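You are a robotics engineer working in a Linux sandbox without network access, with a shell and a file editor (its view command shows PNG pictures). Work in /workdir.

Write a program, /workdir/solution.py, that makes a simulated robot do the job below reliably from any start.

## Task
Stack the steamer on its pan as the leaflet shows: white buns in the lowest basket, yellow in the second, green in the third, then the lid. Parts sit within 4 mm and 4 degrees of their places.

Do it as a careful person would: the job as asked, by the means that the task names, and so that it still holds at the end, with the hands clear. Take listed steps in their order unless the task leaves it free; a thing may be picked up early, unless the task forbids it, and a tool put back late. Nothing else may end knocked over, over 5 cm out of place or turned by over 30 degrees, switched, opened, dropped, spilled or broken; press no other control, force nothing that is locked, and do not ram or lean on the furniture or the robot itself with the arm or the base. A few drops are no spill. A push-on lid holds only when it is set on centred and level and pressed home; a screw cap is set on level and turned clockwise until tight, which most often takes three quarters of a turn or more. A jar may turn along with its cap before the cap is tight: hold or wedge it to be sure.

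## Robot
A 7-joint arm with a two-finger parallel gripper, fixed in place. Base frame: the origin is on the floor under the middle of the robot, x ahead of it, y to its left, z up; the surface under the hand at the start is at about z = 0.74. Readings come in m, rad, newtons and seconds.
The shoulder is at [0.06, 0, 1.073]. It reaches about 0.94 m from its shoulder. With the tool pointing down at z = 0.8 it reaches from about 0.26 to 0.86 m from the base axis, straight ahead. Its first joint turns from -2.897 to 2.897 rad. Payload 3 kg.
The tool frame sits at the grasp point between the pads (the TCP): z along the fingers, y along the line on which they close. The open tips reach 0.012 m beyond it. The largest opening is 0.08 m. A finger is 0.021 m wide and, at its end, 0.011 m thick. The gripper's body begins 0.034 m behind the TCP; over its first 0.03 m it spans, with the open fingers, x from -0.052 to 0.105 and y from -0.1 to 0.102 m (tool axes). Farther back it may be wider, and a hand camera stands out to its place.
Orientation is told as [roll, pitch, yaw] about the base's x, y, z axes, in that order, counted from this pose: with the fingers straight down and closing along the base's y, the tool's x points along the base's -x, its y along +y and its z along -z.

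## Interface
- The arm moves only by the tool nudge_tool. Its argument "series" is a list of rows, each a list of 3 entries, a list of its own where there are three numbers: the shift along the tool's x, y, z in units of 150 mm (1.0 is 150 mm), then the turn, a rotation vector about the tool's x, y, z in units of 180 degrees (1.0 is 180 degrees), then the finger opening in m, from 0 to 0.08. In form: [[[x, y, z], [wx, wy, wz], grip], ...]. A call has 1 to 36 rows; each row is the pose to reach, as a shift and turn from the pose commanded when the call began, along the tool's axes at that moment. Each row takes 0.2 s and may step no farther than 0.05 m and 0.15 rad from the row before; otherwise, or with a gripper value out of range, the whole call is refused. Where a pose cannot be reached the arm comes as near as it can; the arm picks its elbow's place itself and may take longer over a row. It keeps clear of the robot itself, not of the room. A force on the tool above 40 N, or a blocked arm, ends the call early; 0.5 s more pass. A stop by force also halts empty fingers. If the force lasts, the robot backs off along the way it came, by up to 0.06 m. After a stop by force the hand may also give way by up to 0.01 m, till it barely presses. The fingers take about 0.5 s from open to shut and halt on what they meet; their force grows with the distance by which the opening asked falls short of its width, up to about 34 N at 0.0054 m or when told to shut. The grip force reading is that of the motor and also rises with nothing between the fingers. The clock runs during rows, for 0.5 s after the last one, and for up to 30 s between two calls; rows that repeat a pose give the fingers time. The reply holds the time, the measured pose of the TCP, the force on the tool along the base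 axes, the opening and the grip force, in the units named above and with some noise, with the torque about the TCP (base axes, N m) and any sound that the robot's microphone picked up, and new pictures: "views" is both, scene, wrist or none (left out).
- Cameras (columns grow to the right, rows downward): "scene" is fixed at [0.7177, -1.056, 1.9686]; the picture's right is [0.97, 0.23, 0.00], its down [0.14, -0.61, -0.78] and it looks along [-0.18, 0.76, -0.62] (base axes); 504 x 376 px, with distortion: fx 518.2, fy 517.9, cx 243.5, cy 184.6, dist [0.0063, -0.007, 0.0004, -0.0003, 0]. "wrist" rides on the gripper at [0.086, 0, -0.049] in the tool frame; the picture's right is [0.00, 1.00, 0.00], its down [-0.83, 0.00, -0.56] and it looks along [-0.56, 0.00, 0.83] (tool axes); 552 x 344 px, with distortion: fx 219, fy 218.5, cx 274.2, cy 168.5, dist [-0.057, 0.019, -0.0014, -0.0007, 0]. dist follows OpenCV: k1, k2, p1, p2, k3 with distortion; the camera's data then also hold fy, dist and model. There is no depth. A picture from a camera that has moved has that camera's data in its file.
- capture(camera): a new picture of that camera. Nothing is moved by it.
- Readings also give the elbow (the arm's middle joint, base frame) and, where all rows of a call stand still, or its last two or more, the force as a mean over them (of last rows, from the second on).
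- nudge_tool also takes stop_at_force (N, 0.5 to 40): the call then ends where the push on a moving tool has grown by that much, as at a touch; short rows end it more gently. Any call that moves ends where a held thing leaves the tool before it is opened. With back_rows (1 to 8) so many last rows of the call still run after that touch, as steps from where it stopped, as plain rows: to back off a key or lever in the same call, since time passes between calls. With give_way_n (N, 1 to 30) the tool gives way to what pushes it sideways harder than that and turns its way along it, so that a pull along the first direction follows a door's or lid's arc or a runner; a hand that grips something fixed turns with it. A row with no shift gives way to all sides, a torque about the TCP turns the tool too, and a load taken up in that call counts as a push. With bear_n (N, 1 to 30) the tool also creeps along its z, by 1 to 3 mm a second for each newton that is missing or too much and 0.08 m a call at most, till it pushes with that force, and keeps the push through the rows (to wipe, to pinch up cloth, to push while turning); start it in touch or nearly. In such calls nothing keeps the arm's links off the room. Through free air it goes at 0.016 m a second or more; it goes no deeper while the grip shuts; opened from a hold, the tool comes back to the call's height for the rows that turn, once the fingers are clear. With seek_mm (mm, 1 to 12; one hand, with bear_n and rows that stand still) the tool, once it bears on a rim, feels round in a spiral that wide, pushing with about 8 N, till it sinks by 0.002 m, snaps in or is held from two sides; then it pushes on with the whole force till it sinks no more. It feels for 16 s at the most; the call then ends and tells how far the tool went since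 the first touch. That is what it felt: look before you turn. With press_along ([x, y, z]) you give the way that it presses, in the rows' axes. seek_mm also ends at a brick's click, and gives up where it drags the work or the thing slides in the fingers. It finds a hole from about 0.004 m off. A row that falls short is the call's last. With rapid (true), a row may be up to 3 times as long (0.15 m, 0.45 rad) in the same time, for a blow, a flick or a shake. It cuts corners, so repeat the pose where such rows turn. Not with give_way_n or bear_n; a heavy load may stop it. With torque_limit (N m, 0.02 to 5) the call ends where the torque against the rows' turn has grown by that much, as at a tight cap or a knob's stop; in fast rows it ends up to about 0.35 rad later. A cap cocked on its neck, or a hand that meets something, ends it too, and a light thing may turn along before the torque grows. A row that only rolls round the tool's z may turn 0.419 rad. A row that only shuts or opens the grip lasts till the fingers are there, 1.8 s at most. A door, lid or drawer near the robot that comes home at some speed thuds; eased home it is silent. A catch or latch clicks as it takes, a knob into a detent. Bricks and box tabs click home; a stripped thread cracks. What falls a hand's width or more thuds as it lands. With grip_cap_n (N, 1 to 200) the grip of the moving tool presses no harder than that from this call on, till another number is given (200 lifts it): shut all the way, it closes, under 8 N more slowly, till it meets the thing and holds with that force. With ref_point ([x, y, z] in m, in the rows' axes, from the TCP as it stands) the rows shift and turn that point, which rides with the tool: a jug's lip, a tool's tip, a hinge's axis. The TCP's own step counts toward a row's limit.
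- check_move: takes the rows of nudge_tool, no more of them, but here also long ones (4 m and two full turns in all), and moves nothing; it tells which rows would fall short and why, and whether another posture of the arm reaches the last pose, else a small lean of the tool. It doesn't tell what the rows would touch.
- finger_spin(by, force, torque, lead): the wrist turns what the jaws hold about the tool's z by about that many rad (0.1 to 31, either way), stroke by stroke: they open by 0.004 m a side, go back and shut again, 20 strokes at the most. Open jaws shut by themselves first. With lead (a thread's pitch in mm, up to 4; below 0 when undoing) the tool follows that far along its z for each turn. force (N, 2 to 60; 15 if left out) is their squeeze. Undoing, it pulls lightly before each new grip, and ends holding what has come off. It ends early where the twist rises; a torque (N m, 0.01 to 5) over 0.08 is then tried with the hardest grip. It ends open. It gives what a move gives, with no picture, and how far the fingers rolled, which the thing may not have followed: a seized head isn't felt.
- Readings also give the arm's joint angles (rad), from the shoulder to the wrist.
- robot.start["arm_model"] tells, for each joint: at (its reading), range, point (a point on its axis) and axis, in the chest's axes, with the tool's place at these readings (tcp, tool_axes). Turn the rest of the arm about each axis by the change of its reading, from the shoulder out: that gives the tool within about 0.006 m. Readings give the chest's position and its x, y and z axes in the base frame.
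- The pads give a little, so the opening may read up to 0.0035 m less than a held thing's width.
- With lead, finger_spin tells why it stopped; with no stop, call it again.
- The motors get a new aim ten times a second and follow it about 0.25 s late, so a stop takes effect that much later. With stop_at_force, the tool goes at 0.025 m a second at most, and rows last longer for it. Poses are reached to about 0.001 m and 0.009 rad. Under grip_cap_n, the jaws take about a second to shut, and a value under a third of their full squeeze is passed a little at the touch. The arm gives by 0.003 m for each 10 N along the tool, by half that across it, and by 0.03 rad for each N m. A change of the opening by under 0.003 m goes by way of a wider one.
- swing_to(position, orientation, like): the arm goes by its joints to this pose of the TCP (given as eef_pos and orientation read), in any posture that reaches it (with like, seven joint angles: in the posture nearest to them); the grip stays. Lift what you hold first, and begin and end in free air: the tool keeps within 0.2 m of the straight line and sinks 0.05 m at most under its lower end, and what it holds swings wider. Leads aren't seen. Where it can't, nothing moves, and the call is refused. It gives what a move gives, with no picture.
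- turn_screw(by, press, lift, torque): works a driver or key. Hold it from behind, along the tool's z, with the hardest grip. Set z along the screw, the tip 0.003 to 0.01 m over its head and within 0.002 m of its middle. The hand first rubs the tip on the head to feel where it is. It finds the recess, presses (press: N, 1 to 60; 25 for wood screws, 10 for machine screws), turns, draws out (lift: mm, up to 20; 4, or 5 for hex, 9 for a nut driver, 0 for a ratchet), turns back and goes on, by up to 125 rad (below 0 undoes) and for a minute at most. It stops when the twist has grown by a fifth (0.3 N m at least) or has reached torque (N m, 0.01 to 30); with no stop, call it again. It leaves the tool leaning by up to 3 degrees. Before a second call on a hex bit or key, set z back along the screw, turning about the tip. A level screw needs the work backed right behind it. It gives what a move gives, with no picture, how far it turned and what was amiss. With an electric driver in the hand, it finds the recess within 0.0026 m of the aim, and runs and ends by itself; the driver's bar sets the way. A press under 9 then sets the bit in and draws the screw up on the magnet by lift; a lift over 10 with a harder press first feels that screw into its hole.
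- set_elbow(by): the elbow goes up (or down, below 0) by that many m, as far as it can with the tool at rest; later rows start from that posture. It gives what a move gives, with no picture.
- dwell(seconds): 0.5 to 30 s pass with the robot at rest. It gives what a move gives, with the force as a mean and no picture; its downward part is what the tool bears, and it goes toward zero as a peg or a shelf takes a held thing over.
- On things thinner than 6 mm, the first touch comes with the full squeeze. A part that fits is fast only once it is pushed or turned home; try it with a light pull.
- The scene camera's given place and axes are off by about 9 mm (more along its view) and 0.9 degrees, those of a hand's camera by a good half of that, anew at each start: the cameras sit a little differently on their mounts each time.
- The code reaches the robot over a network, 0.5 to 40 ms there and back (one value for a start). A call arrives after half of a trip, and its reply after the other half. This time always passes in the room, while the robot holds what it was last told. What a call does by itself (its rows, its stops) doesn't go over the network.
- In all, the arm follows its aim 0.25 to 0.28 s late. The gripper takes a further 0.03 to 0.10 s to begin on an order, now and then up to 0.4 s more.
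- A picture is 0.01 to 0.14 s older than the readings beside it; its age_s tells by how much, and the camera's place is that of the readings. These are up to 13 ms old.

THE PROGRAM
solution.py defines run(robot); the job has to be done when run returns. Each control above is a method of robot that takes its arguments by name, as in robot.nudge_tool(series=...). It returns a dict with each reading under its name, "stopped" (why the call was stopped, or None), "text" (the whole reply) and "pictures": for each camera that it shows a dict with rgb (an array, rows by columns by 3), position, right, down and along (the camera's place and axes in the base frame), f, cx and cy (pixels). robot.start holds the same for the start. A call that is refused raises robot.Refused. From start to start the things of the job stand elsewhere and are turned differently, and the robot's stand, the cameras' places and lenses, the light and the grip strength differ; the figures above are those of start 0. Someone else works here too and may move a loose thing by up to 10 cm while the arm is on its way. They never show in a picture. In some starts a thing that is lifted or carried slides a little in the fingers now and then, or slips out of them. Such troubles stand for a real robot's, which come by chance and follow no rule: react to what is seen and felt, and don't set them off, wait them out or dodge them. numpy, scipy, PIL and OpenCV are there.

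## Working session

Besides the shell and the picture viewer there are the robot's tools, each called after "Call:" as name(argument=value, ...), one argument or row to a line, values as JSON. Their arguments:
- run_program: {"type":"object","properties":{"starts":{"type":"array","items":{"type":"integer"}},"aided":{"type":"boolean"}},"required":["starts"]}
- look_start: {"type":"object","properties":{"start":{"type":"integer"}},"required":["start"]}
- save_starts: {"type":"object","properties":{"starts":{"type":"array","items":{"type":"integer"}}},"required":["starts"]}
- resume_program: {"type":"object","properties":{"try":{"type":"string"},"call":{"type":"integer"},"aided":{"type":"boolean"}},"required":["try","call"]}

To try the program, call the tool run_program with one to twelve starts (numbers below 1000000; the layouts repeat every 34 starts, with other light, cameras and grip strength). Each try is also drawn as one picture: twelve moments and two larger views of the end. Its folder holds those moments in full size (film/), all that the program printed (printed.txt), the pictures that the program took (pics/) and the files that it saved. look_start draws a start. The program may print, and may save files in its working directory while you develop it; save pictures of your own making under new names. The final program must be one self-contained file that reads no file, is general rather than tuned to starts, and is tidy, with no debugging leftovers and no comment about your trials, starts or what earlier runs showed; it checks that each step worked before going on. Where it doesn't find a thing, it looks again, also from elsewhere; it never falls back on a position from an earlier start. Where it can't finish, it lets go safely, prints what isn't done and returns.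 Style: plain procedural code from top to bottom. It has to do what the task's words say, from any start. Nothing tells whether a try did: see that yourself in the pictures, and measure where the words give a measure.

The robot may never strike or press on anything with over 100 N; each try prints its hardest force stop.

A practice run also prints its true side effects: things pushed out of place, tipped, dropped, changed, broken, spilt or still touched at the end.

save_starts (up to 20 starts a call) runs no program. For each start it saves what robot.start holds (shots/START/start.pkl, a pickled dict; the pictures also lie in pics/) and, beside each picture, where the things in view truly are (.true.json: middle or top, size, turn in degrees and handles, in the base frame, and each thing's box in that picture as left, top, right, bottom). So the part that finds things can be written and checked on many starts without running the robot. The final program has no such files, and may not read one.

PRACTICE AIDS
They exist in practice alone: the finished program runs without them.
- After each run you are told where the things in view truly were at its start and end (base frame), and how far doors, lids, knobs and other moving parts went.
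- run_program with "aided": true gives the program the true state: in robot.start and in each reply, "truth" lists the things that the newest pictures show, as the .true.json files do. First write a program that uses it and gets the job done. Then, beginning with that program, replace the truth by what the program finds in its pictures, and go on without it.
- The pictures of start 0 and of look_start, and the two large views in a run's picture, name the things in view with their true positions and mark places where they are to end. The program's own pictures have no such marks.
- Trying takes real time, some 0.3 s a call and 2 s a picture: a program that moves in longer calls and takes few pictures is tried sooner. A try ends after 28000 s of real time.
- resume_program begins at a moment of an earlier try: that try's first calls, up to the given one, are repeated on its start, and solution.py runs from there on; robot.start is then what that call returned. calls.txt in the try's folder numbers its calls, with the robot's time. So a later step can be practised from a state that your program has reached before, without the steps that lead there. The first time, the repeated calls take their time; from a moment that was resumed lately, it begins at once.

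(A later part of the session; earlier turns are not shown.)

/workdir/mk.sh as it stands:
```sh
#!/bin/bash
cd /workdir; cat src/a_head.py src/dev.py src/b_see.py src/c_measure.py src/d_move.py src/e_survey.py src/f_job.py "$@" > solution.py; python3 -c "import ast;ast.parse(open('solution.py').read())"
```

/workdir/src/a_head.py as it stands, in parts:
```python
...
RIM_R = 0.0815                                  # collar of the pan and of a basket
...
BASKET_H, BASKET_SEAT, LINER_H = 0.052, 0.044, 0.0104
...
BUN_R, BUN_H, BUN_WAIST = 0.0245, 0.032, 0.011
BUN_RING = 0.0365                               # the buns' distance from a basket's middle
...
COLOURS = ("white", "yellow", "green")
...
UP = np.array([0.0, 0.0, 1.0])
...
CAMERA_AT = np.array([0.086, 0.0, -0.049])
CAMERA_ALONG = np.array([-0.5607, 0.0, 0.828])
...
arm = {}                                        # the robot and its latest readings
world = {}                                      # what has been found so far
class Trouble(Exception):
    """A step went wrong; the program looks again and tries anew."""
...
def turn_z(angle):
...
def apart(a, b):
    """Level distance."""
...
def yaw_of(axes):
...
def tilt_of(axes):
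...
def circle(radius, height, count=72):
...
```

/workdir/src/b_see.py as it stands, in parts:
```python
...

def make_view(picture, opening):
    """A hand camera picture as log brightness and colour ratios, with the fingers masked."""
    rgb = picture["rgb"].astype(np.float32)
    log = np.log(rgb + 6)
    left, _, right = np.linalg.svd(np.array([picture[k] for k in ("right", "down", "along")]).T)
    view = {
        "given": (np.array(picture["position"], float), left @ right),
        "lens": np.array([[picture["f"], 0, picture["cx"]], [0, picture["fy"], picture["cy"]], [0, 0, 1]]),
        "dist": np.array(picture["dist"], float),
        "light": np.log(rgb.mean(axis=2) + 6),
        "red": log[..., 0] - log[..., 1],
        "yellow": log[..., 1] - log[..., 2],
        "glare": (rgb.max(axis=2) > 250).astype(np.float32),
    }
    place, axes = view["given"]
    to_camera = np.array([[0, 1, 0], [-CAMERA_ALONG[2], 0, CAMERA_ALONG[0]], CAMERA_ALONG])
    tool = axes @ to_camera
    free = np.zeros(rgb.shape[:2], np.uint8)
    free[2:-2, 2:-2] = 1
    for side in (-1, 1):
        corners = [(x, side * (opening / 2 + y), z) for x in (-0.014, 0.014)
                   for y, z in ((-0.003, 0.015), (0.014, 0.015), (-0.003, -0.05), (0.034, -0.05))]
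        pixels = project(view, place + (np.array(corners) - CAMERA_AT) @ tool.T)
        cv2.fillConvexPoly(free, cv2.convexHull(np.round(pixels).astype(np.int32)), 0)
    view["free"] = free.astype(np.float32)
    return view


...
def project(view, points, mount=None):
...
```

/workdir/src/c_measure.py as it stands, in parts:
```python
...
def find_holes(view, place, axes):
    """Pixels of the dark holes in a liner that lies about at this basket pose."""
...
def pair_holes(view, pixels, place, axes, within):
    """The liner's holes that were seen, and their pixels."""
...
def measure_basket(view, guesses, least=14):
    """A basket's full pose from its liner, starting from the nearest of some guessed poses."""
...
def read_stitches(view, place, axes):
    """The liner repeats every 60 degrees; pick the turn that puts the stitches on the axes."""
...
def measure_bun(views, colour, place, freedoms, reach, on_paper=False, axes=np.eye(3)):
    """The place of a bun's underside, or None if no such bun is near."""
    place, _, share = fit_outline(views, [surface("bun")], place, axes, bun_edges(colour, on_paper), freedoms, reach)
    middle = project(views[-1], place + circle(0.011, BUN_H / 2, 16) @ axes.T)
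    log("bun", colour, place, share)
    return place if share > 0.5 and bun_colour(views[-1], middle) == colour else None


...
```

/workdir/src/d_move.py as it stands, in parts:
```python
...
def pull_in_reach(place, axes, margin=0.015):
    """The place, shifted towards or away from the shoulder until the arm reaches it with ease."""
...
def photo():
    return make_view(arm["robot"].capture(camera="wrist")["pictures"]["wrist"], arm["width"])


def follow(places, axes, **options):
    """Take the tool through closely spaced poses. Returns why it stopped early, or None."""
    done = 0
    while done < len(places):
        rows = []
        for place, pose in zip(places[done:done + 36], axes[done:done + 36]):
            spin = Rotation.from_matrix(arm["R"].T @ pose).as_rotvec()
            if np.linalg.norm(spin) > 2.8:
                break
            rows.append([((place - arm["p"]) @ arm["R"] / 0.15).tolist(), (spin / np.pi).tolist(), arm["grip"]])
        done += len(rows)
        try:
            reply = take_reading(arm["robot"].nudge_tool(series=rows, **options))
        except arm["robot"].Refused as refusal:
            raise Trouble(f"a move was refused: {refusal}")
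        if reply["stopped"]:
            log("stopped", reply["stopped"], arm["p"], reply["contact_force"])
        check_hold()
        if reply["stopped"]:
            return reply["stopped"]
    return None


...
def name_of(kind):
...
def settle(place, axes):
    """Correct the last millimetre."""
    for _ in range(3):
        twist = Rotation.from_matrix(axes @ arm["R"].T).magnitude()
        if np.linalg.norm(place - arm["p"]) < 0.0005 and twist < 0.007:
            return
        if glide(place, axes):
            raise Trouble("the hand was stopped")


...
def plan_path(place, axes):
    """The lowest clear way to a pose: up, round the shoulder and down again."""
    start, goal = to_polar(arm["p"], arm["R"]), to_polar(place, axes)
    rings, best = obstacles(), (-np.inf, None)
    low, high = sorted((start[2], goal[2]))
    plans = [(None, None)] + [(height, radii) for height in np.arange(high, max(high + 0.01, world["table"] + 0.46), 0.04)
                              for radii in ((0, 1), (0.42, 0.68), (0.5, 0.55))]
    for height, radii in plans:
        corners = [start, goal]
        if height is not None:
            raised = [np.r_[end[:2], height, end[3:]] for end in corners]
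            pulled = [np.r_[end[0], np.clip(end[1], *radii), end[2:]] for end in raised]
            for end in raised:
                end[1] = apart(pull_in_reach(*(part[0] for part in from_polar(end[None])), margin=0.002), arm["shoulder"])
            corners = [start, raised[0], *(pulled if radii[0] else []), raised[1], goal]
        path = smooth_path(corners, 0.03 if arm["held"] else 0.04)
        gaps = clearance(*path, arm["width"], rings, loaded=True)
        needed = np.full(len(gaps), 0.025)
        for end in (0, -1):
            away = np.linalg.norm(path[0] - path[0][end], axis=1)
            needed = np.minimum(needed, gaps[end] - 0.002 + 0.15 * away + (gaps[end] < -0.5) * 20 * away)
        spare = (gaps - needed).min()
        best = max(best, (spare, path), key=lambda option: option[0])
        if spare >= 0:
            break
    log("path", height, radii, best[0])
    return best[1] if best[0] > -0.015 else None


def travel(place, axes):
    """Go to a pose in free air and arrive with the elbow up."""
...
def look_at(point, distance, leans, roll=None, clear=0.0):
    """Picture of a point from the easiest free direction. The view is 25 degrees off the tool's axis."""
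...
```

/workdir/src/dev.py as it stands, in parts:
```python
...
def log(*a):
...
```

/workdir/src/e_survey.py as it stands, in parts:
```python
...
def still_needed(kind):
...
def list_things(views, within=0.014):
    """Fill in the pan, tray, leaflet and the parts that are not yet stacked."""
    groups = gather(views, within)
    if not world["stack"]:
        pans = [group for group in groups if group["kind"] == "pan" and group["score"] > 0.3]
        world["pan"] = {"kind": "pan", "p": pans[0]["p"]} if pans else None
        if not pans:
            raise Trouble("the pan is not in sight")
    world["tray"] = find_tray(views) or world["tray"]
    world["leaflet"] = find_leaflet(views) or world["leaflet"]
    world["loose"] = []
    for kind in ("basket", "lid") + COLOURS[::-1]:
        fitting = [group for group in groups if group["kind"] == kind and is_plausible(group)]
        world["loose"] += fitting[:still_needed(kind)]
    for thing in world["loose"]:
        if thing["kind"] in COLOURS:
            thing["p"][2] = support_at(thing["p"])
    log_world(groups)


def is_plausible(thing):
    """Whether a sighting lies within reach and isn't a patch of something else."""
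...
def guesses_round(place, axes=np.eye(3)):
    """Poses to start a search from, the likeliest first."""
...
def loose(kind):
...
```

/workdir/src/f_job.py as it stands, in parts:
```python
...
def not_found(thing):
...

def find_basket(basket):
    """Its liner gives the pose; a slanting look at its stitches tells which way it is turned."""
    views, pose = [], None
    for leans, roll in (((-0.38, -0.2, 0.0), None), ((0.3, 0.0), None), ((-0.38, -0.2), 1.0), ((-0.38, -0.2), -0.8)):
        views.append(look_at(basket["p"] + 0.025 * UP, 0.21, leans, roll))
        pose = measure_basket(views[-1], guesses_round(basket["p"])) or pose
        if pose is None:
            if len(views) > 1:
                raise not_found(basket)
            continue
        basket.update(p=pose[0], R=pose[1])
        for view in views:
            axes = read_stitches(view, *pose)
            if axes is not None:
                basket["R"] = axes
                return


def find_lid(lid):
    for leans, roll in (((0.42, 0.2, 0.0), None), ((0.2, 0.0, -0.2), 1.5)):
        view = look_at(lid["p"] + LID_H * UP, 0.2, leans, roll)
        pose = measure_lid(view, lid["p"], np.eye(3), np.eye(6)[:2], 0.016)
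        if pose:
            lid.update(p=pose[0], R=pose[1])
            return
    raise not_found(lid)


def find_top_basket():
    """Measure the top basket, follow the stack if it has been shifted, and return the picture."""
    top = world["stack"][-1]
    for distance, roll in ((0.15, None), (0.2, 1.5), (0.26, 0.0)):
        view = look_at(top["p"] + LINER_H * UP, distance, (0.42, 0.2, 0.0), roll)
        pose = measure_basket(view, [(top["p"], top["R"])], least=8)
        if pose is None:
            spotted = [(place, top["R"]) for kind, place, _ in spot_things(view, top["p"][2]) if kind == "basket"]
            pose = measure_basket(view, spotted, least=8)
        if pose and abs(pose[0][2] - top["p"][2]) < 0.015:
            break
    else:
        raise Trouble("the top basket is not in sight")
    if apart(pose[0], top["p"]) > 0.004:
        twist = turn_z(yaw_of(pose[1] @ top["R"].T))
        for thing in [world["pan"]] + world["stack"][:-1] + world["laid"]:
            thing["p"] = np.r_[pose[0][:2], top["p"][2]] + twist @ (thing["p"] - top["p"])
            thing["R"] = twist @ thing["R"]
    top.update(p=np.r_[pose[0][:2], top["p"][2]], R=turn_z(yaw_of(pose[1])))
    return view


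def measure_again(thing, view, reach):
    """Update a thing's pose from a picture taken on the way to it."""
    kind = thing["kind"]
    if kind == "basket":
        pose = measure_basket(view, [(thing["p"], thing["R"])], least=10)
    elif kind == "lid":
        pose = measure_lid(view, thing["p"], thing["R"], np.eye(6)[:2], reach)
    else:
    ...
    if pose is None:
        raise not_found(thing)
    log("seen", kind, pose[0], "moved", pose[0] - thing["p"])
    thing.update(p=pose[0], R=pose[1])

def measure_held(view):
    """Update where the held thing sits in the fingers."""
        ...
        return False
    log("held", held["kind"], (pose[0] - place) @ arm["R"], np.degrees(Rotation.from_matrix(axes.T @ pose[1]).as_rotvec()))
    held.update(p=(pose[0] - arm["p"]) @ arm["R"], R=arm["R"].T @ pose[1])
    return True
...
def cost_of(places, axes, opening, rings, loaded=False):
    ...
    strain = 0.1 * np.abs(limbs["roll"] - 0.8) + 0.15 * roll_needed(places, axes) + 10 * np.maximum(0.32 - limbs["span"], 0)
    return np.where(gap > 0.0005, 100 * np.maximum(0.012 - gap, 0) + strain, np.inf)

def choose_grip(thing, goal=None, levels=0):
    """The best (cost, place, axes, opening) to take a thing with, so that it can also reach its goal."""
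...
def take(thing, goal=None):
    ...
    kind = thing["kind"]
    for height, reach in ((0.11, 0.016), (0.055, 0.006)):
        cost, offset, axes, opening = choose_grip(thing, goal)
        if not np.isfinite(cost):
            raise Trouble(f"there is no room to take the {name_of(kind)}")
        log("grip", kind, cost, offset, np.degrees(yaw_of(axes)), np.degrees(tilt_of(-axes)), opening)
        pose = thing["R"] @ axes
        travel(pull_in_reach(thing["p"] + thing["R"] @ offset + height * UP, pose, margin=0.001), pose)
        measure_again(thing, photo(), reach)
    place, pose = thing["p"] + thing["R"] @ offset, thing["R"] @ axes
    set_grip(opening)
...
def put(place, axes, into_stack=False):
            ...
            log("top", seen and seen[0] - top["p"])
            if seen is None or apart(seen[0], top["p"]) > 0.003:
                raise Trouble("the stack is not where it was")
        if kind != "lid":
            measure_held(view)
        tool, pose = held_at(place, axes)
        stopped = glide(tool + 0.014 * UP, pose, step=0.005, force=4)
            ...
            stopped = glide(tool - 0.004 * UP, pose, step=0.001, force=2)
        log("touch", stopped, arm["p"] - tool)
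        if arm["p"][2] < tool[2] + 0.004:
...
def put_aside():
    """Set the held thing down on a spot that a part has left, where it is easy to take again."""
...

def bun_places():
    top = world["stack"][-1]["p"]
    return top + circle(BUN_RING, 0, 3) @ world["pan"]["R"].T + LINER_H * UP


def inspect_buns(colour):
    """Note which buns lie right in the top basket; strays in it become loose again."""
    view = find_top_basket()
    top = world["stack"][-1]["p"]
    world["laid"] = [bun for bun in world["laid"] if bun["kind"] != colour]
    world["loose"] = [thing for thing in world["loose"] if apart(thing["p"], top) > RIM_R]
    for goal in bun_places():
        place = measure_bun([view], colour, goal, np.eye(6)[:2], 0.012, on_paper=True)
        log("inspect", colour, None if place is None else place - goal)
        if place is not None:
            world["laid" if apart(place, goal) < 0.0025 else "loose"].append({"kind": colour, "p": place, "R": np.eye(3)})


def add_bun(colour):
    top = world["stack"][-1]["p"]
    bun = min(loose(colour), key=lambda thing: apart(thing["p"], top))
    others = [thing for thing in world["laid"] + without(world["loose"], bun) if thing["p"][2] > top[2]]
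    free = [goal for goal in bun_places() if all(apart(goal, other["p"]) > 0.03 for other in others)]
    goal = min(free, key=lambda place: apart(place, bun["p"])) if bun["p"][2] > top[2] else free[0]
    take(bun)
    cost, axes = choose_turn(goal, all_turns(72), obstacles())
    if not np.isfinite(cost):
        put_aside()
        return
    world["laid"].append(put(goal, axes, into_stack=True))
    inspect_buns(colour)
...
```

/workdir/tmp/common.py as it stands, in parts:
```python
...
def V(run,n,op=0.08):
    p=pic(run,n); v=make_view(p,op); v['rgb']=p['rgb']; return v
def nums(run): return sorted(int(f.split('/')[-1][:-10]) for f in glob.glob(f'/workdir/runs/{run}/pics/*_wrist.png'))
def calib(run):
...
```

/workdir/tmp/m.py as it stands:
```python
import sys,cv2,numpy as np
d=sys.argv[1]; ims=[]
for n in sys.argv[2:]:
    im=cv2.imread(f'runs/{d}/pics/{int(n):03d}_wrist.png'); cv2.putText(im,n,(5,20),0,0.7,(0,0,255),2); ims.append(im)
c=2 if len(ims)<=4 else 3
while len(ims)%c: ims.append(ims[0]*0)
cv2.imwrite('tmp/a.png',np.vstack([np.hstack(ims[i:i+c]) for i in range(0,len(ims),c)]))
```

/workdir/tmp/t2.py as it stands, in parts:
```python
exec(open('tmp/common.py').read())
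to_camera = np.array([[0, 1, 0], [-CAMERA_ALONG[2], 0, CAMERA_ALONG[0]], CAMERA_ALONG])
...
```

View /workdir/tmp/a.png

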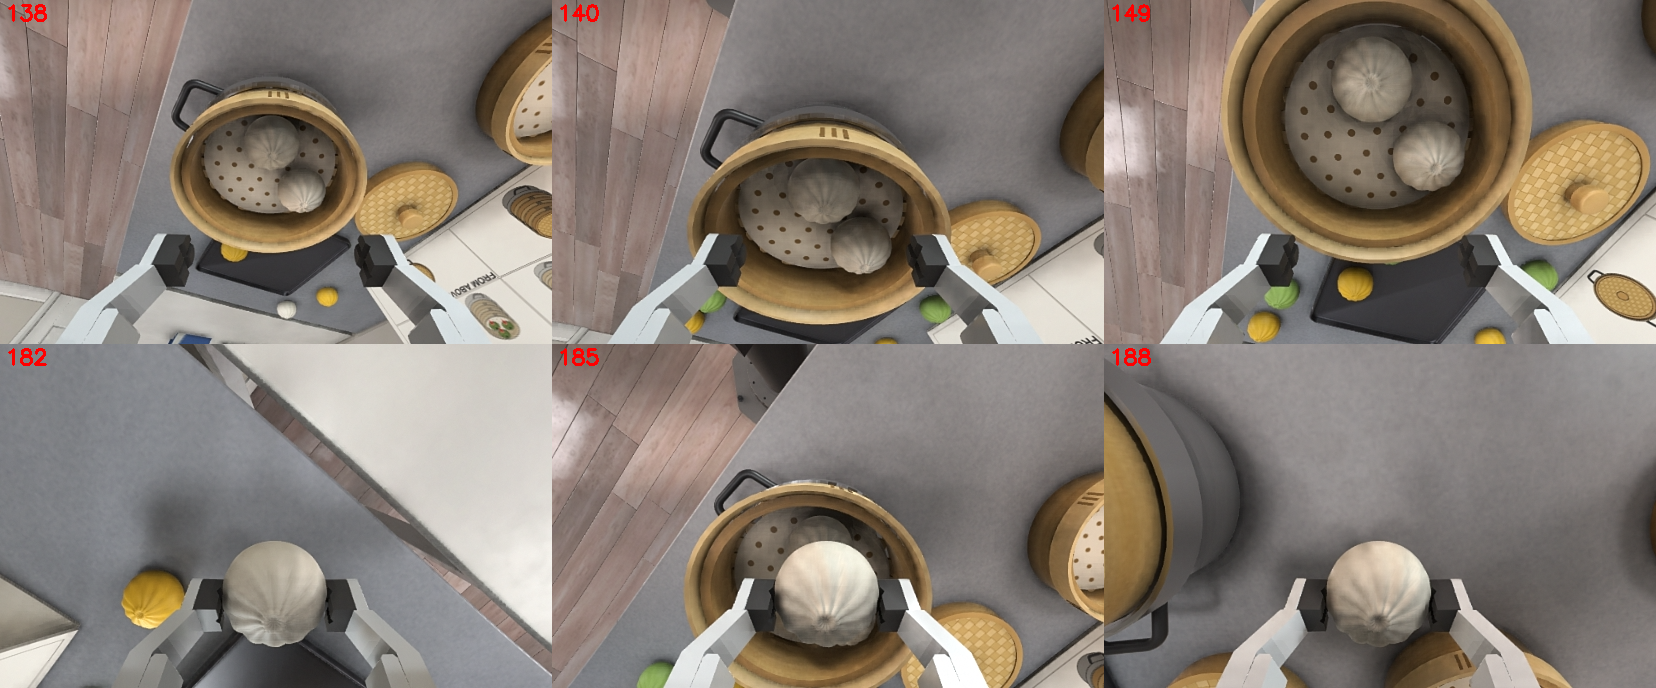

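```bash
cd /workdir; python3 - <<'E'
import re
def sub(f,a,b):
    s=open(f).read(); assert s.count(a)==1,(f,a,s.count(a)); open(f,'w').write(s.replace(a,b))
f='src/b_see.py'
sub(f,'def make_view(picture, opening):','def make_view(picture, tcp, opening):')
sub(f,'''    view = {
        "given": (np.array(picture["position"], float), left @ right),''','''    axes = left @ right
    tool = axes @ np.array([[0, 1, 0], [-CAMERA_ALONG[2], 0, CAMERA_ALONG[0]], CAMERA_ALONG])
    view = {
        "tool": tool,
        "given": (tcp + tool @ CAMERA_AT, axes),''')
sub(f,'''    place, axes = view["given"]
    to_camera = np.array([[0, 1, 0], [-CAMERA_ALONG[2], 0, CAMERA_ALONG[0]], CAMERA_ALONG])
    tool = axes @ to_camera
    free =''','''    free =''')
sub(f,'project(view, place + (np.array(corners) - CAMERA_AT) @ tool.T)','project(view, tcp + np.array(corners) @ tool.T)')
f='src/d_move.py'
sub(f,'''    return make_view(arm["robot"].capture(camera="wrist")["pictures"]["wrist"], arm["width"])''','''    view = make_view(arm["robot"].capture(camera="wrist")["pictures"]["wrist"], arm["p"], arm["width"])
    arm["R"] = view["tool"]
    return view''')
sub(f,'< 0.0005 and twist < 0.007','< 0.0007 and twist < 0.009')
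sub(f,'''    log("path", height, radii, best[0])
''','''    if best[0] < 0: log("path", height, radii, best[0])
''')
sub(f,'log("stopped", reply["stopped"], arm["p"], reply["contact_force"])','if "as much as was asked" not in reply["stopped"]: log("stopped", reply["stopped"], arm["p"], reply["contact_force"])')
f='src/f_job.py'
s=open(f).read()
a=s.index('def find_basket'); b=s.index('def find_lid')
s=s[:a]+'''def find_basket(basket):
    """Its liner gives the pose; a slanting look at its stitches tells which way it is turned."""
    for leans, roll in (((0.3, 0.1, -0.1), None), ((0.0, -0.2), 1.5)):
        pose = measure_basket(look_at(basket["p"] + LINER_H * UP, 0.19, leans, roll), guesses_round(basket["p"]))
        if pose:
            break
    else:
        raise not_found(basket)
    basket.update(p=pose[0], R=pose[1])
    for roll in (None, 0.8, -0.8, 0.0):
        axes = read_stitches(look_at(basket["p"] + 0.04 * UP, 0.25, (-0.48, -0.35, -0.2), roll), *pose)
        log("stitches", roll, axes is not None and np.degrees(yaw_of(axes)))
        if axes is not None:
            basket["R"] = axes
            return


'''+s[b:]
s=s.replace('100 * np.maximum(0.012 - gap, 0) + strain','0.007 / (np.clip(gap, 0, 0.015) + 0.001) + strain')
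a=s.index('    for height, reach in ((0.11'); b=s.index('    place, pose = thing["p"] + thing["R"] @ offset, thing["R"] @ axes')
s=s[:a]+'''    cost, offset, axes, opening = choose_grip(thing, goal)
    if not np.isfinite(cost):
        raise Trouble(f"there is no room to take the {name_of(kind)}")
    log("grip", kind, cost, offset, np.degrees(yaw_of(axes)), np.degrees(tilt_of(-axes)), opening)
    pose = thing["R"] @ axes
    travel(pull_in_reach(thing["p"] + thing["R"] @ offset + 0.07 * UP, pose, margin=0.001), pose)
    measure_again(thing, photo(), 0.012)
'''+s[b:]
s=s.replace('''            if seen is None or apart(seen[0], top["p"]) > 0.003:
                raise Trouble("the stack is not where it was")
        if kind != "lid":
            measure_held(view)
''','''            if seen is None or apart(seen[0], top["p"]) > 0.002:
                known, hover = top["p"], (arm["p"], arm["R"])
                find_top_basket()
                if apart(known, top["p"]) > 0.002:
                    raise Trouble("the stack is not where it was")
                travel(*hover)
                view = photo()
        if kind != "lid":
            measure_held(view)
''')
s=s.replace('log("touch", stopped, arm["p"] - tool)','log("touch", bool(stopped), arm["p"] - tool)')
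a=s.index('def inspect_buns'); b=s.index('def add_bun')
s=s[:a]+s[b:]
s=s.replace('''def measure_again(''','''def bun_places():
    return world["stack"][-1]["p"] + circle(BUN_RING, 0, 3) @ world["pan"]["R"].T + LINER_H * UP


def in_stack(thing):
    return apart(thing["p"], world["pan"]["p"]) < RIM_R


def inspect_buns():
    """Note which buns lie right in the top basket; strays in it count as loose."""
    view = find_top_basket()
    top, colour = world["stack"][-1], COLOURS[len(world["stack"]) - 1]
    pixels = pair_holes(view, find_holes(view, top["p"], top["R"]), top["p"], top["R"], 0.0015)[1]
    world["laid"] = [bun for bun in world["laid"] if bun["kind"] != colour]
    world["loose"] = [thing for thing in world["loose"] if not in_stack(thing)]
    goals, found = bun_places(), []
    for start in np.r_[goals, 2 * goals.mean(axis=0) - goals, [goals.mean(axis=0)]]:
        place = measure_bun([view], colour, start, np.eye(6)[:2], 0.018, on_paper=True)
        if place is None or apart(place, top["p"]) > 0.05 or any(apart(place, other) < 0.035 for other in found):
            continue
        middle = project(view, place + BUN_WAIST * UP)
        size = np.linalg.norm(project(view, place + circle(BUN_R, BUN_WAIST)) - middle, axis=1).min()
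        if np.sum(np.linalg.norm(pixels - middle, axis=1) < 0.85 * size) < 2:
            found.append(place)
            right = min(apart(place, goal) for goal in goals) < 0.0025
            log("inspect", colour, min(apart(place, goal) for goal in goals))
            world["laid" if right else "loose"].append({"kind": colour, "p": place, "R": np.eye(3)})


def measure_again(''')
a=s.index('def bun_places():\n    top'); b=s.index('def add_bun')
s=s[:a]+s[b:]
s=s.replace('inspect_buns(colour)','inspect_buns()')
s=s.replace('if thing["p"][2] > top[2]]','if thing["kind"] == colour and in_stack(thing)]').replace('if bun["p"][2] > top[2] else','if in_stack(bun) else')
s=s.replace('''    if not np.isfinite(cost):
        put_aside()''','''    log("put cost", cost)
    if cost > 3:
        put_aside()''')
open(f,'w').write(s)
f='src/e_survey.py'
sub(f,'''    world["loose"] = []
    for kind in ("basket", "lid") + COLOURS[::-1]:
        fitting = [group for group in groups if group["kind"] == kind and is_plausible(group)]
        world["loose"] += fitting[:still_needed(kind)]''','''    world["loose"] = [thing for thing in world["loose"] if in_stack(thing)]
    for kind in ("basket", "lid") + COLOURS[::-1]:
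        fitting = [group for group in groups if group["kind"] == kind and is_plausible(group)]
        world["loose"] += fitting[:max(still_needed(kind) - sum(thing["kind"] == kind for thing in world["loose"]), 0)]''')
sub(f,'        find_top_basket()','        inspect_buns()')
sub('src/c_measure.py','    log("bun", colour, place, share)\n','    view_log.append(round(share, 2))\n')
open('src/dev.py','a').write('view_log = []\n')
sub('src/f_job.py','log("seen", kind, pose[0], "moved", pose[0] - thing["p"])','log("seen", kind, pose[0], "moved", pose[0] - thing["p"], view_log[-1:])')
sub('src/f_job.py','as_rotvec()))\n    held.update','as_rotvec()), view_log[-1:])\n    held.update')
sub('src/f_job.py','for goal in goals))\n            world','for goal in goals), view_log[-1:])\n            world')
sub('tmp/common.py','v=make_view(p,op)','A=np.array([p[k] for k in ("right","down","along")]).T@np.array([[0, 1, 0], [-CAMERA_ALONG[2], 0, CAMERA_ALONG[0]], CAMERA_ALONG]); v=make_view(p,np.array(p["position"])-A@CAMERA_AT,op)')
E
./mk.sh
cat > tmp/t3.py <<'E'
exec(open('tmp/common.py').read())
run='009_start1'; calib(run)
world['pan']={'kind':'pan','p':np.array([.3804,-.2436,.7413]),'R':turn_z(np.radians(-5))}
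for n in (108,136,149,198,254):
    v=V(run,n); world['stack']=[{'kind':'basket','p':np.array([.3808,-.2433,.8033]),'R':turn_z(np.radians(-155))}]
    find_top_basket=lambda: v
    t0=time.time(); inspect_buns(); print(n,view_log,time.time()-t0); view_log.clear()
E
python3 tmp/t3.py
```

```text
[0] inspect white 0.0024 [np.float64(0.92)]
108 [np.float64(0.92), np.float64(0.47), np.float64(0.38), np.float64(0.39), np.float64(0.44), np.float64(0.38), np.float64(0.36)] 0.35313868522644043
[0] inspect white 0.0015 [np.float64(0.92)]
[0] inspect white 0.005 [np.float64(1.0)]
136 [np.float64(0.92), np.float64(1.0), np.float64(0.42), np.float64(0.42), np.float64(0.47), np.float64(0.49), np.float64(0.47)] 0.36203598976135254
[0] inspect white 0.0018 [np.float64(0.86)]
[0] inspect white 0.005 [np.float64(0.9)]
[0] inspect white 0.0216 [np.float64(0.56)]
149 [np.float64(0.86), np.float64(0.9), np.float64(0.47), np.float64(0.4), np.float64(0.56), np.float64(0.44), np.float64(0.4)] 0.36399126052856445
[0] inspect white 0.0013 [np.float64(0.96)]
[0] inspect white 0.005 [np.float64(0.96)]
198 [np.float64(0.96), np.float64(0.96), np.float64(0.39), np.float64(0.42), np.float64(0.6), np.float64(0.46), np.float64(0.39)] 0.3678312301635742
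[0] inspect white 0.0017 [np.float64(0.93)]
[0] inspect white 0.0055 [np.float64(0.9)]
254 [np.float64(0.93), np.float64(0.9), np.float64(0.38), np.float64(0.32), np.float64(0.38), np.float64(0.47), np.float64(0.43)] 0.35417795181274414
```

```bash
cd /workdir; sed -i 's/apart(place, top\["p"\]) > 0.05 or any(apart(place, other) < 0.035 for other in found)/apart(place, top["p"]) > 0.047 or any(apart(place, other) < 0.044 for other in found)/' src/f_job.py; sed -i 's/view_log.append(round(share, 2))/view_log.append(round(float(share), 2))/' src/c_measure.py; python3 tmp/t3.py | grep -c inspect; ./mk.sh
```

```text
10
```

Call:
run_program(
  starts=[1,0,31],
)

```text
start 1: the program crashed; ended at 321 s after 177 calls; force stops 0; side effects: none; picture: runs/011_start1/film.png
truly, at the start (base frame, m): steamer pan middle [0.379, -0.245, 0.775], turned -95.0 degrees; steamer basket middle [0.425, -0.037, 0.766], turned -85.0 degrees; white bun middle [0.343, -0.398, 0.756], turned 121.0 degrees; white bun middle [0.582, -0.429, 0.76], turned -156.0 degrees; white bun middle [0.644, -0.632, 0.756], turned -87.0 degrees; steamer basket middle [0.481, 0.218, 0.766], turned -132.0 degrees; yellow bun middle [0.43, -0.465, 0.76], turned -73.0 degrees; yellow bun middle [0.326, -0.618, 0.756], turned -60.0 degrees; yellow bun middle [0.69, -0.529, 0.756], turned 85.0 degrees; steamer basket middle [0.618, -0.027, 0.766], turned 93.0 degrees; green bun middle [0.339, -0.526, 0.756], turned -105.0 degrees; green bun middle [0.45, -0.386, 0.76], turned -96.0 degrees; green bun middle [0.667, -0.372, 0.756], turned -123.0 degrees; woven lid middle [0.611, -0.243, 0.763], turned -89.0 degrees; leaflet middle [0.819, -0.238, 0.873], turned -89.0 degrees
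truly, at the end (base frame, m): steamer pan middle [0.38, -0.243, 0.775], turned -95.0 degrees; steamer basket middle [0.381, -0.241, 0.828], turned -95.0 degrees; white bun middle [0.369, -0.211, 0.828], turned 139.0 degrees; white bun middle [0.644, -0.632, 0.756], turned -87.0 degrees; steamer basket middle [0.481, 0.218, 0.766], turned -132.0 degrees; yellow bun middle [0.43, -0.465, 0.76], turned -73.0 degrees; yellow bun middle [0.326, -0.618, 0.756], turned -60.0 degrees; yellow bun middle [0.69, -0.529, 0.756], turned 85.0 degrees; steamer basket middle [0.612, 0.057, 0.766], turned 93.0 degrees; green bun middle [0.339, -0.526, 0.756], turned -105.0 degrees; green bun middle [0.45, -0.386, 0.76], turned -96.0 degrees; green bun middle [0.667, -0.372, 0.756], turned -123.0 degrees; woven lid middle [0.611, -0.243, 0.763], turned -89.0 degrees
.611,-0.241)1.00 green(0.339,-0.524)1.00 green(0.450,-0.384)1.00 green(0.667,-0.369)1.00 yellow(0.431,-0.464)1.00 yellow(0.327,-0.616)1.00 yellow(0.689,-0.525)1.00 white(0.341,-0.397)1.00 white(0.583,-0.427)1.00 white(0.639,-0.624)1.00
[202] others white(0.610,0.056)0.35 white(1.005,-0.119)0.33 yellow(0.609,0.533)0.31
[202] grip white 0.8528 [0.    0.    0.015] -140.0 0.0 0.066
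[217] seen white [ 0.3422 -0.3985  0.7403] moved [ 0.0008 -0.0011  0.    ] [0.96]
[228] closed 0.0463 [-0.0001 -0.0005 -0.0002]
[230] held white [ 0.0006 -0.0006 -0.0003] [-0. -0.  0.] [0.95]
[230] put cost 2.5461
[234] top [ 0.0008 -0.0003  0.0003]
[234] held white [-0.      0.      0.0001] [-0.  0.  0.] [0.87]
[243] touch True [-0.0003  0.0004  0.0022]
[249] inspect white 0.0014 [0.93]
[249] grip white 0.6055 [0.    0.    0.015] 180.0 0.0 0.066
[254] seen white [ 0.5811 -0.429   0.7443] moved [-0.0019 -0.0024  0.    ] [0.88]
[265] closed 0.0472 [-0.0003  0.0001 -0.0002]
[267] held white [ 0.0006  0.     -0.0002] [-0.  0. -0.] [0.83]
[267] put cost 2.7376
[272] top [-0.0001  0.0004  0.0006]
[272] held white [ 0.001  -0.0004 -0.001 ] [-0.  0.  0.] [0.72]
[281] touch True [ 0.0011 -0.0004  0.0031]
[287] inspect white 0.0014 [0.93]
[287] inspect white 0.0043 [0.99]
[287] grip white 2.3407 [0.    0.    0.016] 110.0 5.7296 0.066
[291] seen white [ 0.3684 -0.2102  0.8127] moved [0.0001 0.0009 0.    ] [0.82]
Trying again: the fingers met something on the way to the white bun.
[300] inspect white 0.0011 [0.79]
[300] inspect white 0.0042 [0.99]
[321] pan [ 0.3788 -0.2446  0.7403] ('tray', (array([ 0.5013, -0.4621]), 0, 0.97)) ('leaflet', (array([ 0.7238, -0.2346]), 1, 0.87))
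Traceback (most recent call last):
  File "solution.py", line 1413, in run
    survey(offset=np.radians((0, 8, -8)[attempt % 3]))
    ~~~~~~^^^^^^^^^^^^^^^^^^^^^^^^^^^^^^^^^^^^^^^^^^^^
  File "solution.py", line 1003, in survey
    list_things(views)
    ~~~~~~~~~~~^^^^^^^
  File "solution.py", line 941, in list_things
    log_world(groups)
    ~~~~~~~~~^^^^^^^^
  File "solution.py", line 112, in log_world
    log("loose", *[f"{g['kind']}({g['p'][0]:.3f},{g['p'][1]:.3f}){g['score']:.2f}" for g in world["loose"]])
                                                                  ~^^^^^^^^^
KeyError: 'score'

start 0: the program ran to its end; ended at 204 s after 100 calls; force stops 0; side effects: none; picture: runs/011_start0/film.png
truly, at the start (base frame, m): steamer pan middle [0.269, 0.346, 0.775], turned -43.0 degrees; steamer basket middle [0.116, 0.466, 0.766], turned -42.0 degrees; white bun middle [0.324, 0.183, 0.756], turned -174.0 degrees; white bun middle [0.506, 0.272, 0.76], turned 5.0 degrees; white bun middle [0.719, 0.27, 0.756], turned 92.0 degrees; steamer basket middle [0.036, 0.808, 0.766], turned 87.0 degrees; yellow bun middle [0.456, 0.223, 0.76], turned -28.0 degrees; yellow bun middle [0.595, 0.245, 0.76], turned 63.0 degrees; yellow bun middle [0.506, 0.371, 0.76], turned 72.0 degrees; steamer basket middle [0.235, 0.651, 0.766], turned 57.0 degrees; green bun middle [0.541, 0.075, 0.756], turned -87.0 degrees; green bun middle [0.574, 0.435, 0.756], turned 57.0 degrees; green bun middle [0.656, 0.359, 0.756], turned -66.0 degrees; woven lid middle [0.447, 0.506, 0.763], turned -44.0 degrees; bun tray middle [0.506, 0.272, 0.746], turned -45.0 degrees; leaflet middle [0.627, 0.602, 0.873], turned -45.0 degrees
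truly, at the end (base frame, m): steamer pan middle [0.269, 0.346, 0.775], turned -43.0 degrees; steamer basket middle [0.116, 0.466, 0.766], turned -42.0 degrees; white bun middle [0.324, 0.183, 0.756], turned -174.0 degrees; white bun middle [0.506, 0.272, 0.76], turned 5.0 degrees; white bun middle [0.719, 0.27, 0.756], turned 92.0 degrees; steamer basket middle [0.036, 0.808, 0.766], turned 87.0 degrees; yellow bun middle [0.456, 0.223, 0.76], turned -28.0 degrees; yellow bun middle [0.595, 0.245, 0.76], turned 63.0 degrees; yellow bun middle [0.506, 0.371, 0.76], turned 72.0 degrees; steamer basket middle [0.235, 0.651, 0.766], turned 57.0 degrees; green bun middle [0.541, 0.075, 0.756], turned -87.0 degrees; green bun middle [0.574, 0.435, 0.756], turned 57.0 degrees; green bun middle [0.656, 0.359, 0.756], turned -66.0 degrees; woven lid middle [0.447, 0.506, 0.763], turned -44.0 degrees
truly, parts that move: light switch rocker turns from -7 (shut) to 7 (open) degrees: -7 at the start, -7 to -7 on the way, -7 at the end
.5633, 0.538 ]), 46, 0.86))
[23] loose basket(0.236,0.651)0.79 basket(0.038,0.803)0.74 basket(0.120,0.473)0.73 lid(0.449,0.508)1.00 green(0.549,0.079)1.00 green(0.576,0.436)1.00 green(0.657,0.360)1.00 yellow(0.510,0.374)1.00 yellow(0.463,0.224)1.00 yellow(0.601,0.245)1.00 white(0.512,0.274)1.00 white(0.722,0.271)1.00 white(0.332,0.186)0.52
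[23] others pan(0.278,0.348)0.73 pan(0.279,0.601)0.38 white(-0.140,0.928)0.37 white(0.192,0.397)0.25
[41] elbow 0.0519 0.052
[48] path 1.1616 (0.5, 0.55) -1.025
Trying again: there is no clear way.
[66] elbow 0.0503 0.038
[75] pan [0.2808 0.3577 0.74  ] ('tray', (array([0.5133, 0.2727]), 46, 0.81)) ('leaflet', (array([0.5658, 0.5377]), 46, 0.85))
[75] loose basket(0.236,0.651)0.84 basket(0.119,0.471)0.71 basket(0.037,0.803)0.65 lid(0.450,0.508)1.00 green(0.549,0.081)1.00 green(0.575,0.437)1.00 green(0.656,0.361)1.00 yellow(0.464,0.225)1.00 yellow(0.602,0.246)1.00 yellow(0.510,0.374)1.00 white(0.511,0.274)1.00 white(0.722,0.272)1.00 white(0.332,0.187)0.59
[75] others pan(0.281,0.358)0.72 pan(0.274,0.608)0.37 white(0.717,0.774)0.33 white(-0.147,0.927)0.31 pan(0.081,0.771)0.25
[90] elbow 0.0577 0.0245
[100] path 1.1625 (0.5, 0.55) -1.025
Trying again: there is no clear way.
[126] pan [0.2831 0.3568 0.74  ] ('tray', (array([0.5131, 0.2718]), 44, 0.81)) ('leaflet', (array([0.5631, 0.5368]), 46, 0.87))
[126] loose basket(0.237,0.652)0.79 basket(0.040,0.804)0.77 basket(0.122,0.472)0.75 lid(0.450,0.508)1.00 green(0.550,0.077)1.00 green(0.576,0.436)1.00 green(0.657,0.360)1.00 yellow(0.510,0.373)1.00 yellow(0.463,0.225)1.00 yellow(0.601,0.245)1.00 white(0.512,0.274)1.00 white(0.722,0.270)1.00 white(0.333,0.185)0.54
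[126] others pan(0.283,0.357)0.70 pan(0.081,0.757)0.36 yellow(0.587,0.262)0.33 white(-0.136,0.929)0.27
[142] elbow 0.0542 0.0149
[150] path 1.1623 (0.5, 0.55) -1.025
Trying again: there is no clear way.
[176] pan [0.2736 0.3497 0.74  ] ('tray', (array([0.5136, 0.2722]), 46, 0.81)) ('leaflet', (array([0.5636, 0.5397]), 45, 0.87))
[176] loose basket(0.237,0.650)0.80 basket(0.038,0.804)0.74 basket(0.119,0.473)0.73 lid(0.449,0.508)1.00 green(0.548,0.079)1.00 green(0.576,0.437)1.00 green(0.657,0.359)1.00 yellow(0.510,0.373)1.00 yellow(0.464,0.224)1.00 yellow(0.602,0.245)1.00 white(0.511,0.275)1.00 white(0.722,0.271)1.00 white(0.331,0.187)0.52
[176] others pan(0.274,0.350)0.75 white(-0.140,0.928)0.40 pan(0.279,0.599)0.36 white(0.681,0.803)0.33
[204] path 1.1628 (0.5, 0.55) -1.025
Trying again: there is no clear way.
Not done

start 31: the program ran to its end; ended at 120 s after 64 calls; force stops 0; side effects: st oxtail0 is still touched; picture: runs/011_start31/film.png
truly, at the start (base frame, m): steamer pan middle [0.552, 0.085, 0.775], turned -45.0 degrees; steamer basket middle [0.396, 0.199, 0.766], turned -49.0 degrees; white bun middle [0.676, -0.018, 0.76], turned 158.0 degrees; white bun middle [0.803, 0.016, 0.76], turned 16.0 degrees; white bun middle [0.911, 0.111, 0.756], turned 61.0 degrees; steamer basket middle [0.305, 0.466, 0.766], turned 151.0 degrees; yellow bun middle [0.705, -0.166, 0.756], turned 101.0 degrees; yellow bun middle [0.937, -0.116, 0.756], turned -63.0 degrees; yellow bun middle [0.893, 0.001, 0.76], turned -42.0 degrees; steamer basket middle [0.56, 0.365, 0.766], turned 37.0 degrees; green bun middle [0.809, -0.239, 0.756], turned 79.0 degrees; green bun middle [0.601, -0.079, 0.756], turned 10.0 degrees; green bun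 middle [0.826, 0.177, 0.756], turned -173.0 degrees; woven lid middle [0.706, 0.237, 0.763], turned -45.0 degrees
truly, at the end (base frame, m): steamer pan middle [0.552, 0.085, 0.775], turned -45.0 degrees; steamer basket middle [0.551, 0.085, 0.828], turned -45.0 degrees; white bun middle [0.674, -0.018, 0.824], turned 155.0 degrees; white bun middle [0.797, 0.032, 0.76], turned 21.0 degrees; white bun middle [0.911, 0.111, 0.756], turned 61.0 degrees; steamer basket middle [0.305, 0.466, 0.766], turned 151.0 degrees; yellow bun middle [0.705, -0.166, 0.756], turned 101.0 degrees; yellow bun middle [0.937, -0.116, 0.756], turned -63.0 degrees; yellow bun middle [0.887, 0.026, 0.76], turned -36.0 degrees; steamer basket middle [0.56, 0.365, 0.766], turned 37.0 degrees; green bun middle [0.809, -0.239, 0.756], turned 79.0 degrees; green bun middle [0.601, -0.079, 0.756], turned 10.0 degrees; green bun middle [0.826, 0.177, 0.756], turned -173.0 degrees; woven lid middle [0.706, 0.237, 0.763], turned -45.0 degrees; bun tray middle [0.784, 0.002, 0.746], turned -39.0 degrees; leaflet middle [0.869, 0.364, 0.873], turned -47.0 degrees
[21] pan [0.5454 0.0805 0.74  ] ('tray', (array([ 0.7779, -0.022 ]), 44, 0.95)) ('leaflet', (array([0.8004, 0.2805]), 43, 0.88))
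[21] loose basket(0.558,0.352)0.95 basket(0.307,0.455)0.91 basket(0.394,0.189)0.63 lid(0.701,0.223)0.95 green(0.590,-0.087)1.00 green(0.817,0.162)1.00 green(0.794,-0.248)1.00 yellow(0.692,-0.173)1.00 yellow(0.882,-0.009)1.00 yellow(0.921,-0.128)1.00 white(0.667,-0.030)1.00 white(0.795,0.003)1.00 white(0.902,0.095)1.00
[21] others pan(0.545,0.081)0.78 white(0.308,0.454)0.32 white(0.513,-0.297)0.27
[38] elbow 0.0911 0.0363
[51] calibration 5 [ 0.0028  0.0037  0.0013 -0.0106  0.0123 -0.0003  0.3052  0.4659  0.7398 -0.5213] 0.1622
[51] pan [0.5509 0.0848 0.7398] ('tray', (array([ 0.7884, -0.0127]), 46, 0.95)) ('leaflet', (array([0.8059, 0.2948]), 44, 0.95))
[51] loose basket(0.561,0.365)0.95 basket(0.306,0.467)0.89 basket(0.398,0.201)0.63 lid(0.706,0.236)0.93 green(0.601,-0.079)1.00 green(0.824,0.174)1.00 green(0.806,-0.240)1.00 yellow(0.703,-0.165)1.00 yellow(0.893,-0.000)1.00 yellow(0.934,-0.118)1.00 white(0.677,-0.021)1.00 white(0.804,0.013)1.00 white(0.912,0.106)1.00
[51] others pan(0.551,0.085)0.78 white(0.307,0.465)0.34 white(0.526,-0.295)0.27
[63] pan [0.5514 0.0848 0.7398] 0.9653
[63] handles 44.5 0.9284
[70] stitches None 130.2206
[70] grip basket 1.1862 [ 0.013  -0.0737  0.039 ] -170.0 0.0 0.036
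[73] seen basket [0.3956 0.1994 0.7404] moved [-0.0006  0.0003  0.0006] []
[84] closed 0.0114 [ 0.0005 -0.0011 -0.0005]
[86] held basket [-0.0019 -0.0011  0.0003] [-0.4077 -0.1214 -1.5577] []
[89] held basket [ 0.     -0.0001  0.    ] [-0.036  -0.0035 -0.0527] []
[97] touch True [-0.0003  0.0006  0.0001]
[103] placed basket [-0.0006 -0.0004  0.0001] 0.5536
[103] grip white 1.8644 [0.    0.    0.015] -40.0 0.0 0.066
[107] seen white [ 0.6771 -0.0192  0.7438] moved [-0.0001  0.002   0.    ] [0.74]
[118] closed 0.0491 [-0.0001 -0.0001  0.0001]
[120] held white [ 0.0062  0.0002 -0.0015] [ 0. -0.  0.] [0.51]
[120] put cost inf
Trying again: there is no free spot for the white bun.
Trying again: there is no free spot for the white bun.
Trying again: there is no free spot for the white bun.
Trying again: there is no free spot for the white bun.
Not done
```

```bash
cd /workdir; wc -l src/*; cut -c1-200 runs/011_start1/printed.txt | head -48; ls -la --time-style=full-iso runs/011_start*/printed.txt
```

```text
  103 src/a_head.py
  216 src/b_see.py
  233 src/c_measure.py
  292 src/d_move.py
   11 src/dev.py
  148 src/e_survey.py
  417 src/f_job.py
 1420 total
[24] pan [ 0.378  -0.2444  0.74  ] ('tray', (array([ 0.498 , -0.4619]), 0, 0.91)) ('leaflet', (array([ 0.723 , -0.2394]), 0, 0.9))
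[24] loose basket(0.616,-0.029)0.86 basket(0.425,-0.040)0.58 basket(0.484,0.212)0.55 lid(0.607,-0.243)1.00 green(0.447,-0.385)1.00 green(0.336,-0.523)1.00 green(0.661,-0.370)1.00 yellow(0.427,-0.464)1
[24] others pan(0.378,-0.244)0.71 white(0.616,-0.029)0.40 white(0.974,-0.176)0.33 yellow(0.699,-0.501)0.33 white(0.395,0.553)0.30
Trying again: the basket is not where it was.
[84] pan [ 0.3793 -0.2415  0.74  ] ('tray', (array([ 0.4968, -0.464 ]), 0, 0.94)) ('leaflet', (array([ 0.7193, -0.2415]), 1, 0.87))
[84] loose basket(0.609,0.054)0.86 basket(0.425,-0.037)0.57 basket(0.484,0.214)0.56 lid(0.607,-0.241)1.00 green(0.448,-0.384)1.00 green(0.337,-0.523)1.00 green(0.662,-0.371)1.00 yellow(0.428,-0.463)1.
[84] others pan(0.379,-0.242)0.65 white(0.610,0.055)0.44 white(0.955,-0.213)0.35 white(0.740,0.683)0.32 white(0.408,-0.235)0.31 yellow(0.608,0.625)0.31 white(0.737,0.585)0.30
[111] calibration 5 [-0.0011  0.0009 -0.0067 -0.0035  0.0072 -0.0072  0.6118  0.0566  0.7403 -0.4737] 0.1305
[111] pan [ 0.3806 -0.2423  0.7403] ('tray', (array([ 0.5006, -0.4623]), 0, 0.97)) ('leaflet', (array([ 0.7256, -0.2373]), 1, 0.93))
[111] loose basket(0.611,0.057)0.91 basket(0.424,-0.036)0.61 basket(0.481,0.219)0.61 lid(0.610,-0.241)1.00 green(0.451,-0.385)1.00 green(0.340,-0.524)1.00 green(0.667,-0.369)1.00 yellow(0.431,-0.463)1
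[111] others pan(0.381,-0.242)0.66 white(0.611,0.057)0.43 yellow(0.607,0.536)0.30 white(0.739,0.697)0.27
[124] pan [ 0.3788 -0.2446  0.7403] 0.9861
[124] handles 175.5 0.9601
[131] elbow 0.0649 0.026
[131] stitches None 95.2567
[131] grip basket 2.0103 [ 0.013  -0.0737  0.039 ] -170.0 11.4592 0.036
[134] seen basket [ 0.4247 -0.0374  0.7407] moved [-0.0003 -0.0007  0.0003] []
[143] closed 0.0115 [ 0.0005 -0.0002 -0.    ]
[145] held basket [-0.0002 -0.0016  0.0002] [-0.2999  0.028  -0.3341] []
[148] held basket [ 0.0001 -0.0002 -0.    ] [-0.1449 -0.052  -0.0067] []
[156] touch True [-0.0002  0.0014  0.0005]
[162] placed basket [-0.0004  0.0019  0.0001] 0.4087
[162] grip white 0.7699 [0.    0.    0.015] -140.0 0.0 0.066
[166] seen white [ 0.3424 -0.3987  0.7403] moved [-0.0006 -0.0014  0.    ] [0.94]
Trying again: the fingers met something on the way to the white bun.
[202] pan [ 0.3788 -0.2446  0.7403] ('tray', (array([ 0.5013, -0.4621]), 0, 0.97)) ('leaflet', (array([ 0.7238, -0.2396]), 1, 0.87))
[202] loose basket(0.611,0.057)0.88 basket(0.482,0.213)0.46 lid(0.611,-0.241)1.00 green(0.339,-0.524)1.00 green(0.450,-0.384)1.00 green(0.667,-0.369)1.00 yellow(0.431,-0.464)1.00 yellow(0.327,-0.616)1
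[202] others white(0.610,0.056)0.35 white(1.005,-0.119)0.33 yellow(0.609,0.533)0.31
[202] grip white 0.8528 [0.    0.    0.015] -140.0 0.0 0.066
[217] seen white [ 0.3422 -0.3985  0.7403] moved [ 0.0008 -0.0011  0.    ] [0.96]
[228] closed 0.0463 [-0.0001 -0.0005 -0.0002]
[230] held white [ 0.0006 -0.0006 -0.0003] [-0. -0.  0.] [0.95]
[230] put cost 2.5461
[234] top [ 0.0008 -0.0003  0.0003]
[234] held white [-0.      0.      0.0001] [-0.  0.  0.] [0.87]
[243] touch True [-0.0003  0.0004  0.0022]
[249] inspect white 0.0014 [0.93]
[249] grip white 0.6055 [0.    0.    0.015] 180.0 0.0 0.066
[254] seen white [ 0.5811 -0.429   0.7443] moved [-0.0019 -0.0024  0.    ] [0.88]
[265] closed 0.0472 [-0.0003  0.0001 -0.0002]
[267] held white [ 0.0006  0.     -0.0002] [-0.  0. -0.] [0.83]
[267] put cost 2.7376
[272] top [-0.0001  0.0004  0.0006]
[272] held white [ 0.001  -0.0004 -0.001 ] [-0.  0.  0.] [0.72]
[281] touch True [ 0.0011 -0.0004  0.0031]
[287] inspect white 0.0014 [0.93]
[287] inspect white 0.0043 [0.99]
[287] grip white 2.3407 [0.    0.    0.016] 110.0 5.7296 0.066
-rw-r--r-- 1 agent agent 2599 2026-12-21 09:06:00.709616738 +0000 runs/011_start0/printed.txt
-rw-r--r-- 1 agent agent 5410 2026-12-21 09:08:34.281616738 +0000 runs/011_start1/printed.txt
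-rw-r--r-- 1 agent agent 2209 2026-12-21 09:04:27.369616738 +0000 runs/011_start31/printed.txt
```

```bash
cd /workdir; ls runs/011_start31/pics | grep png | tr '\n' ' '; tail -16 runs/011_start31/calls.txt | tr '\n' '|'; python3 tmp/m.py 011_start31 $(ls runs/011_start31/pics | grep wrist.png | tail -4 | cut -c1-3); sed -n 84,96p runs/011_start1/calls.txt | tr '\n' '|'
```

```text
000_scene.png 000_wrist.png 002_wrist.png 004_wrist.png 007_wrist.png 009_wrist.png 011_wrist.png 014_wrist.png 016_wrist.png 019_wrist.png 023_wrist.png 025_wrist.png 028_wrist.png 030_wrist.png 033_wrist.png 036_wrist.png 038_wrist.png 041_wrist.png 043_wrist.png 057_wrist.png 059_wrist.png 069_wrist.png 072_wrist.png 079_wrist.png 49 92.2 s nudge_tool|50 93.1 s nudge_tool|51 97.0 s nudge_tool|52 98.4 s nudge_tool|53 100.3 s nudge_tool|54 101.6 s nudge_tool|55 103.3 s nudge_tool|56 103.3 s capture|57 106.8 s nudge_tool|58 106.9 s capture|59 108.2 s nudge_tool|60 109.3 s nudge_tool|61 111.7 s nudge_tool|62 117.6 s nudge_tool|63 119.5 s nudge_tool|64 119.5 s capture|84 167.7 s nudge_tool|85 168.8 s nudge_tool|86 169.8 s nudge_tool|87 170.7 s nudge_tool|88 172.3 s nudge_tool|89 174.2 s nudge_tool|90 175.5 s nudge_tool|91 178.7 s nudge_tool|92 178.7 s capture|93 184.4 s nudge_tool|94 185.8 s nudge_tool|95 185.8 s capture|96 188.6 s nudge_tool|
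```

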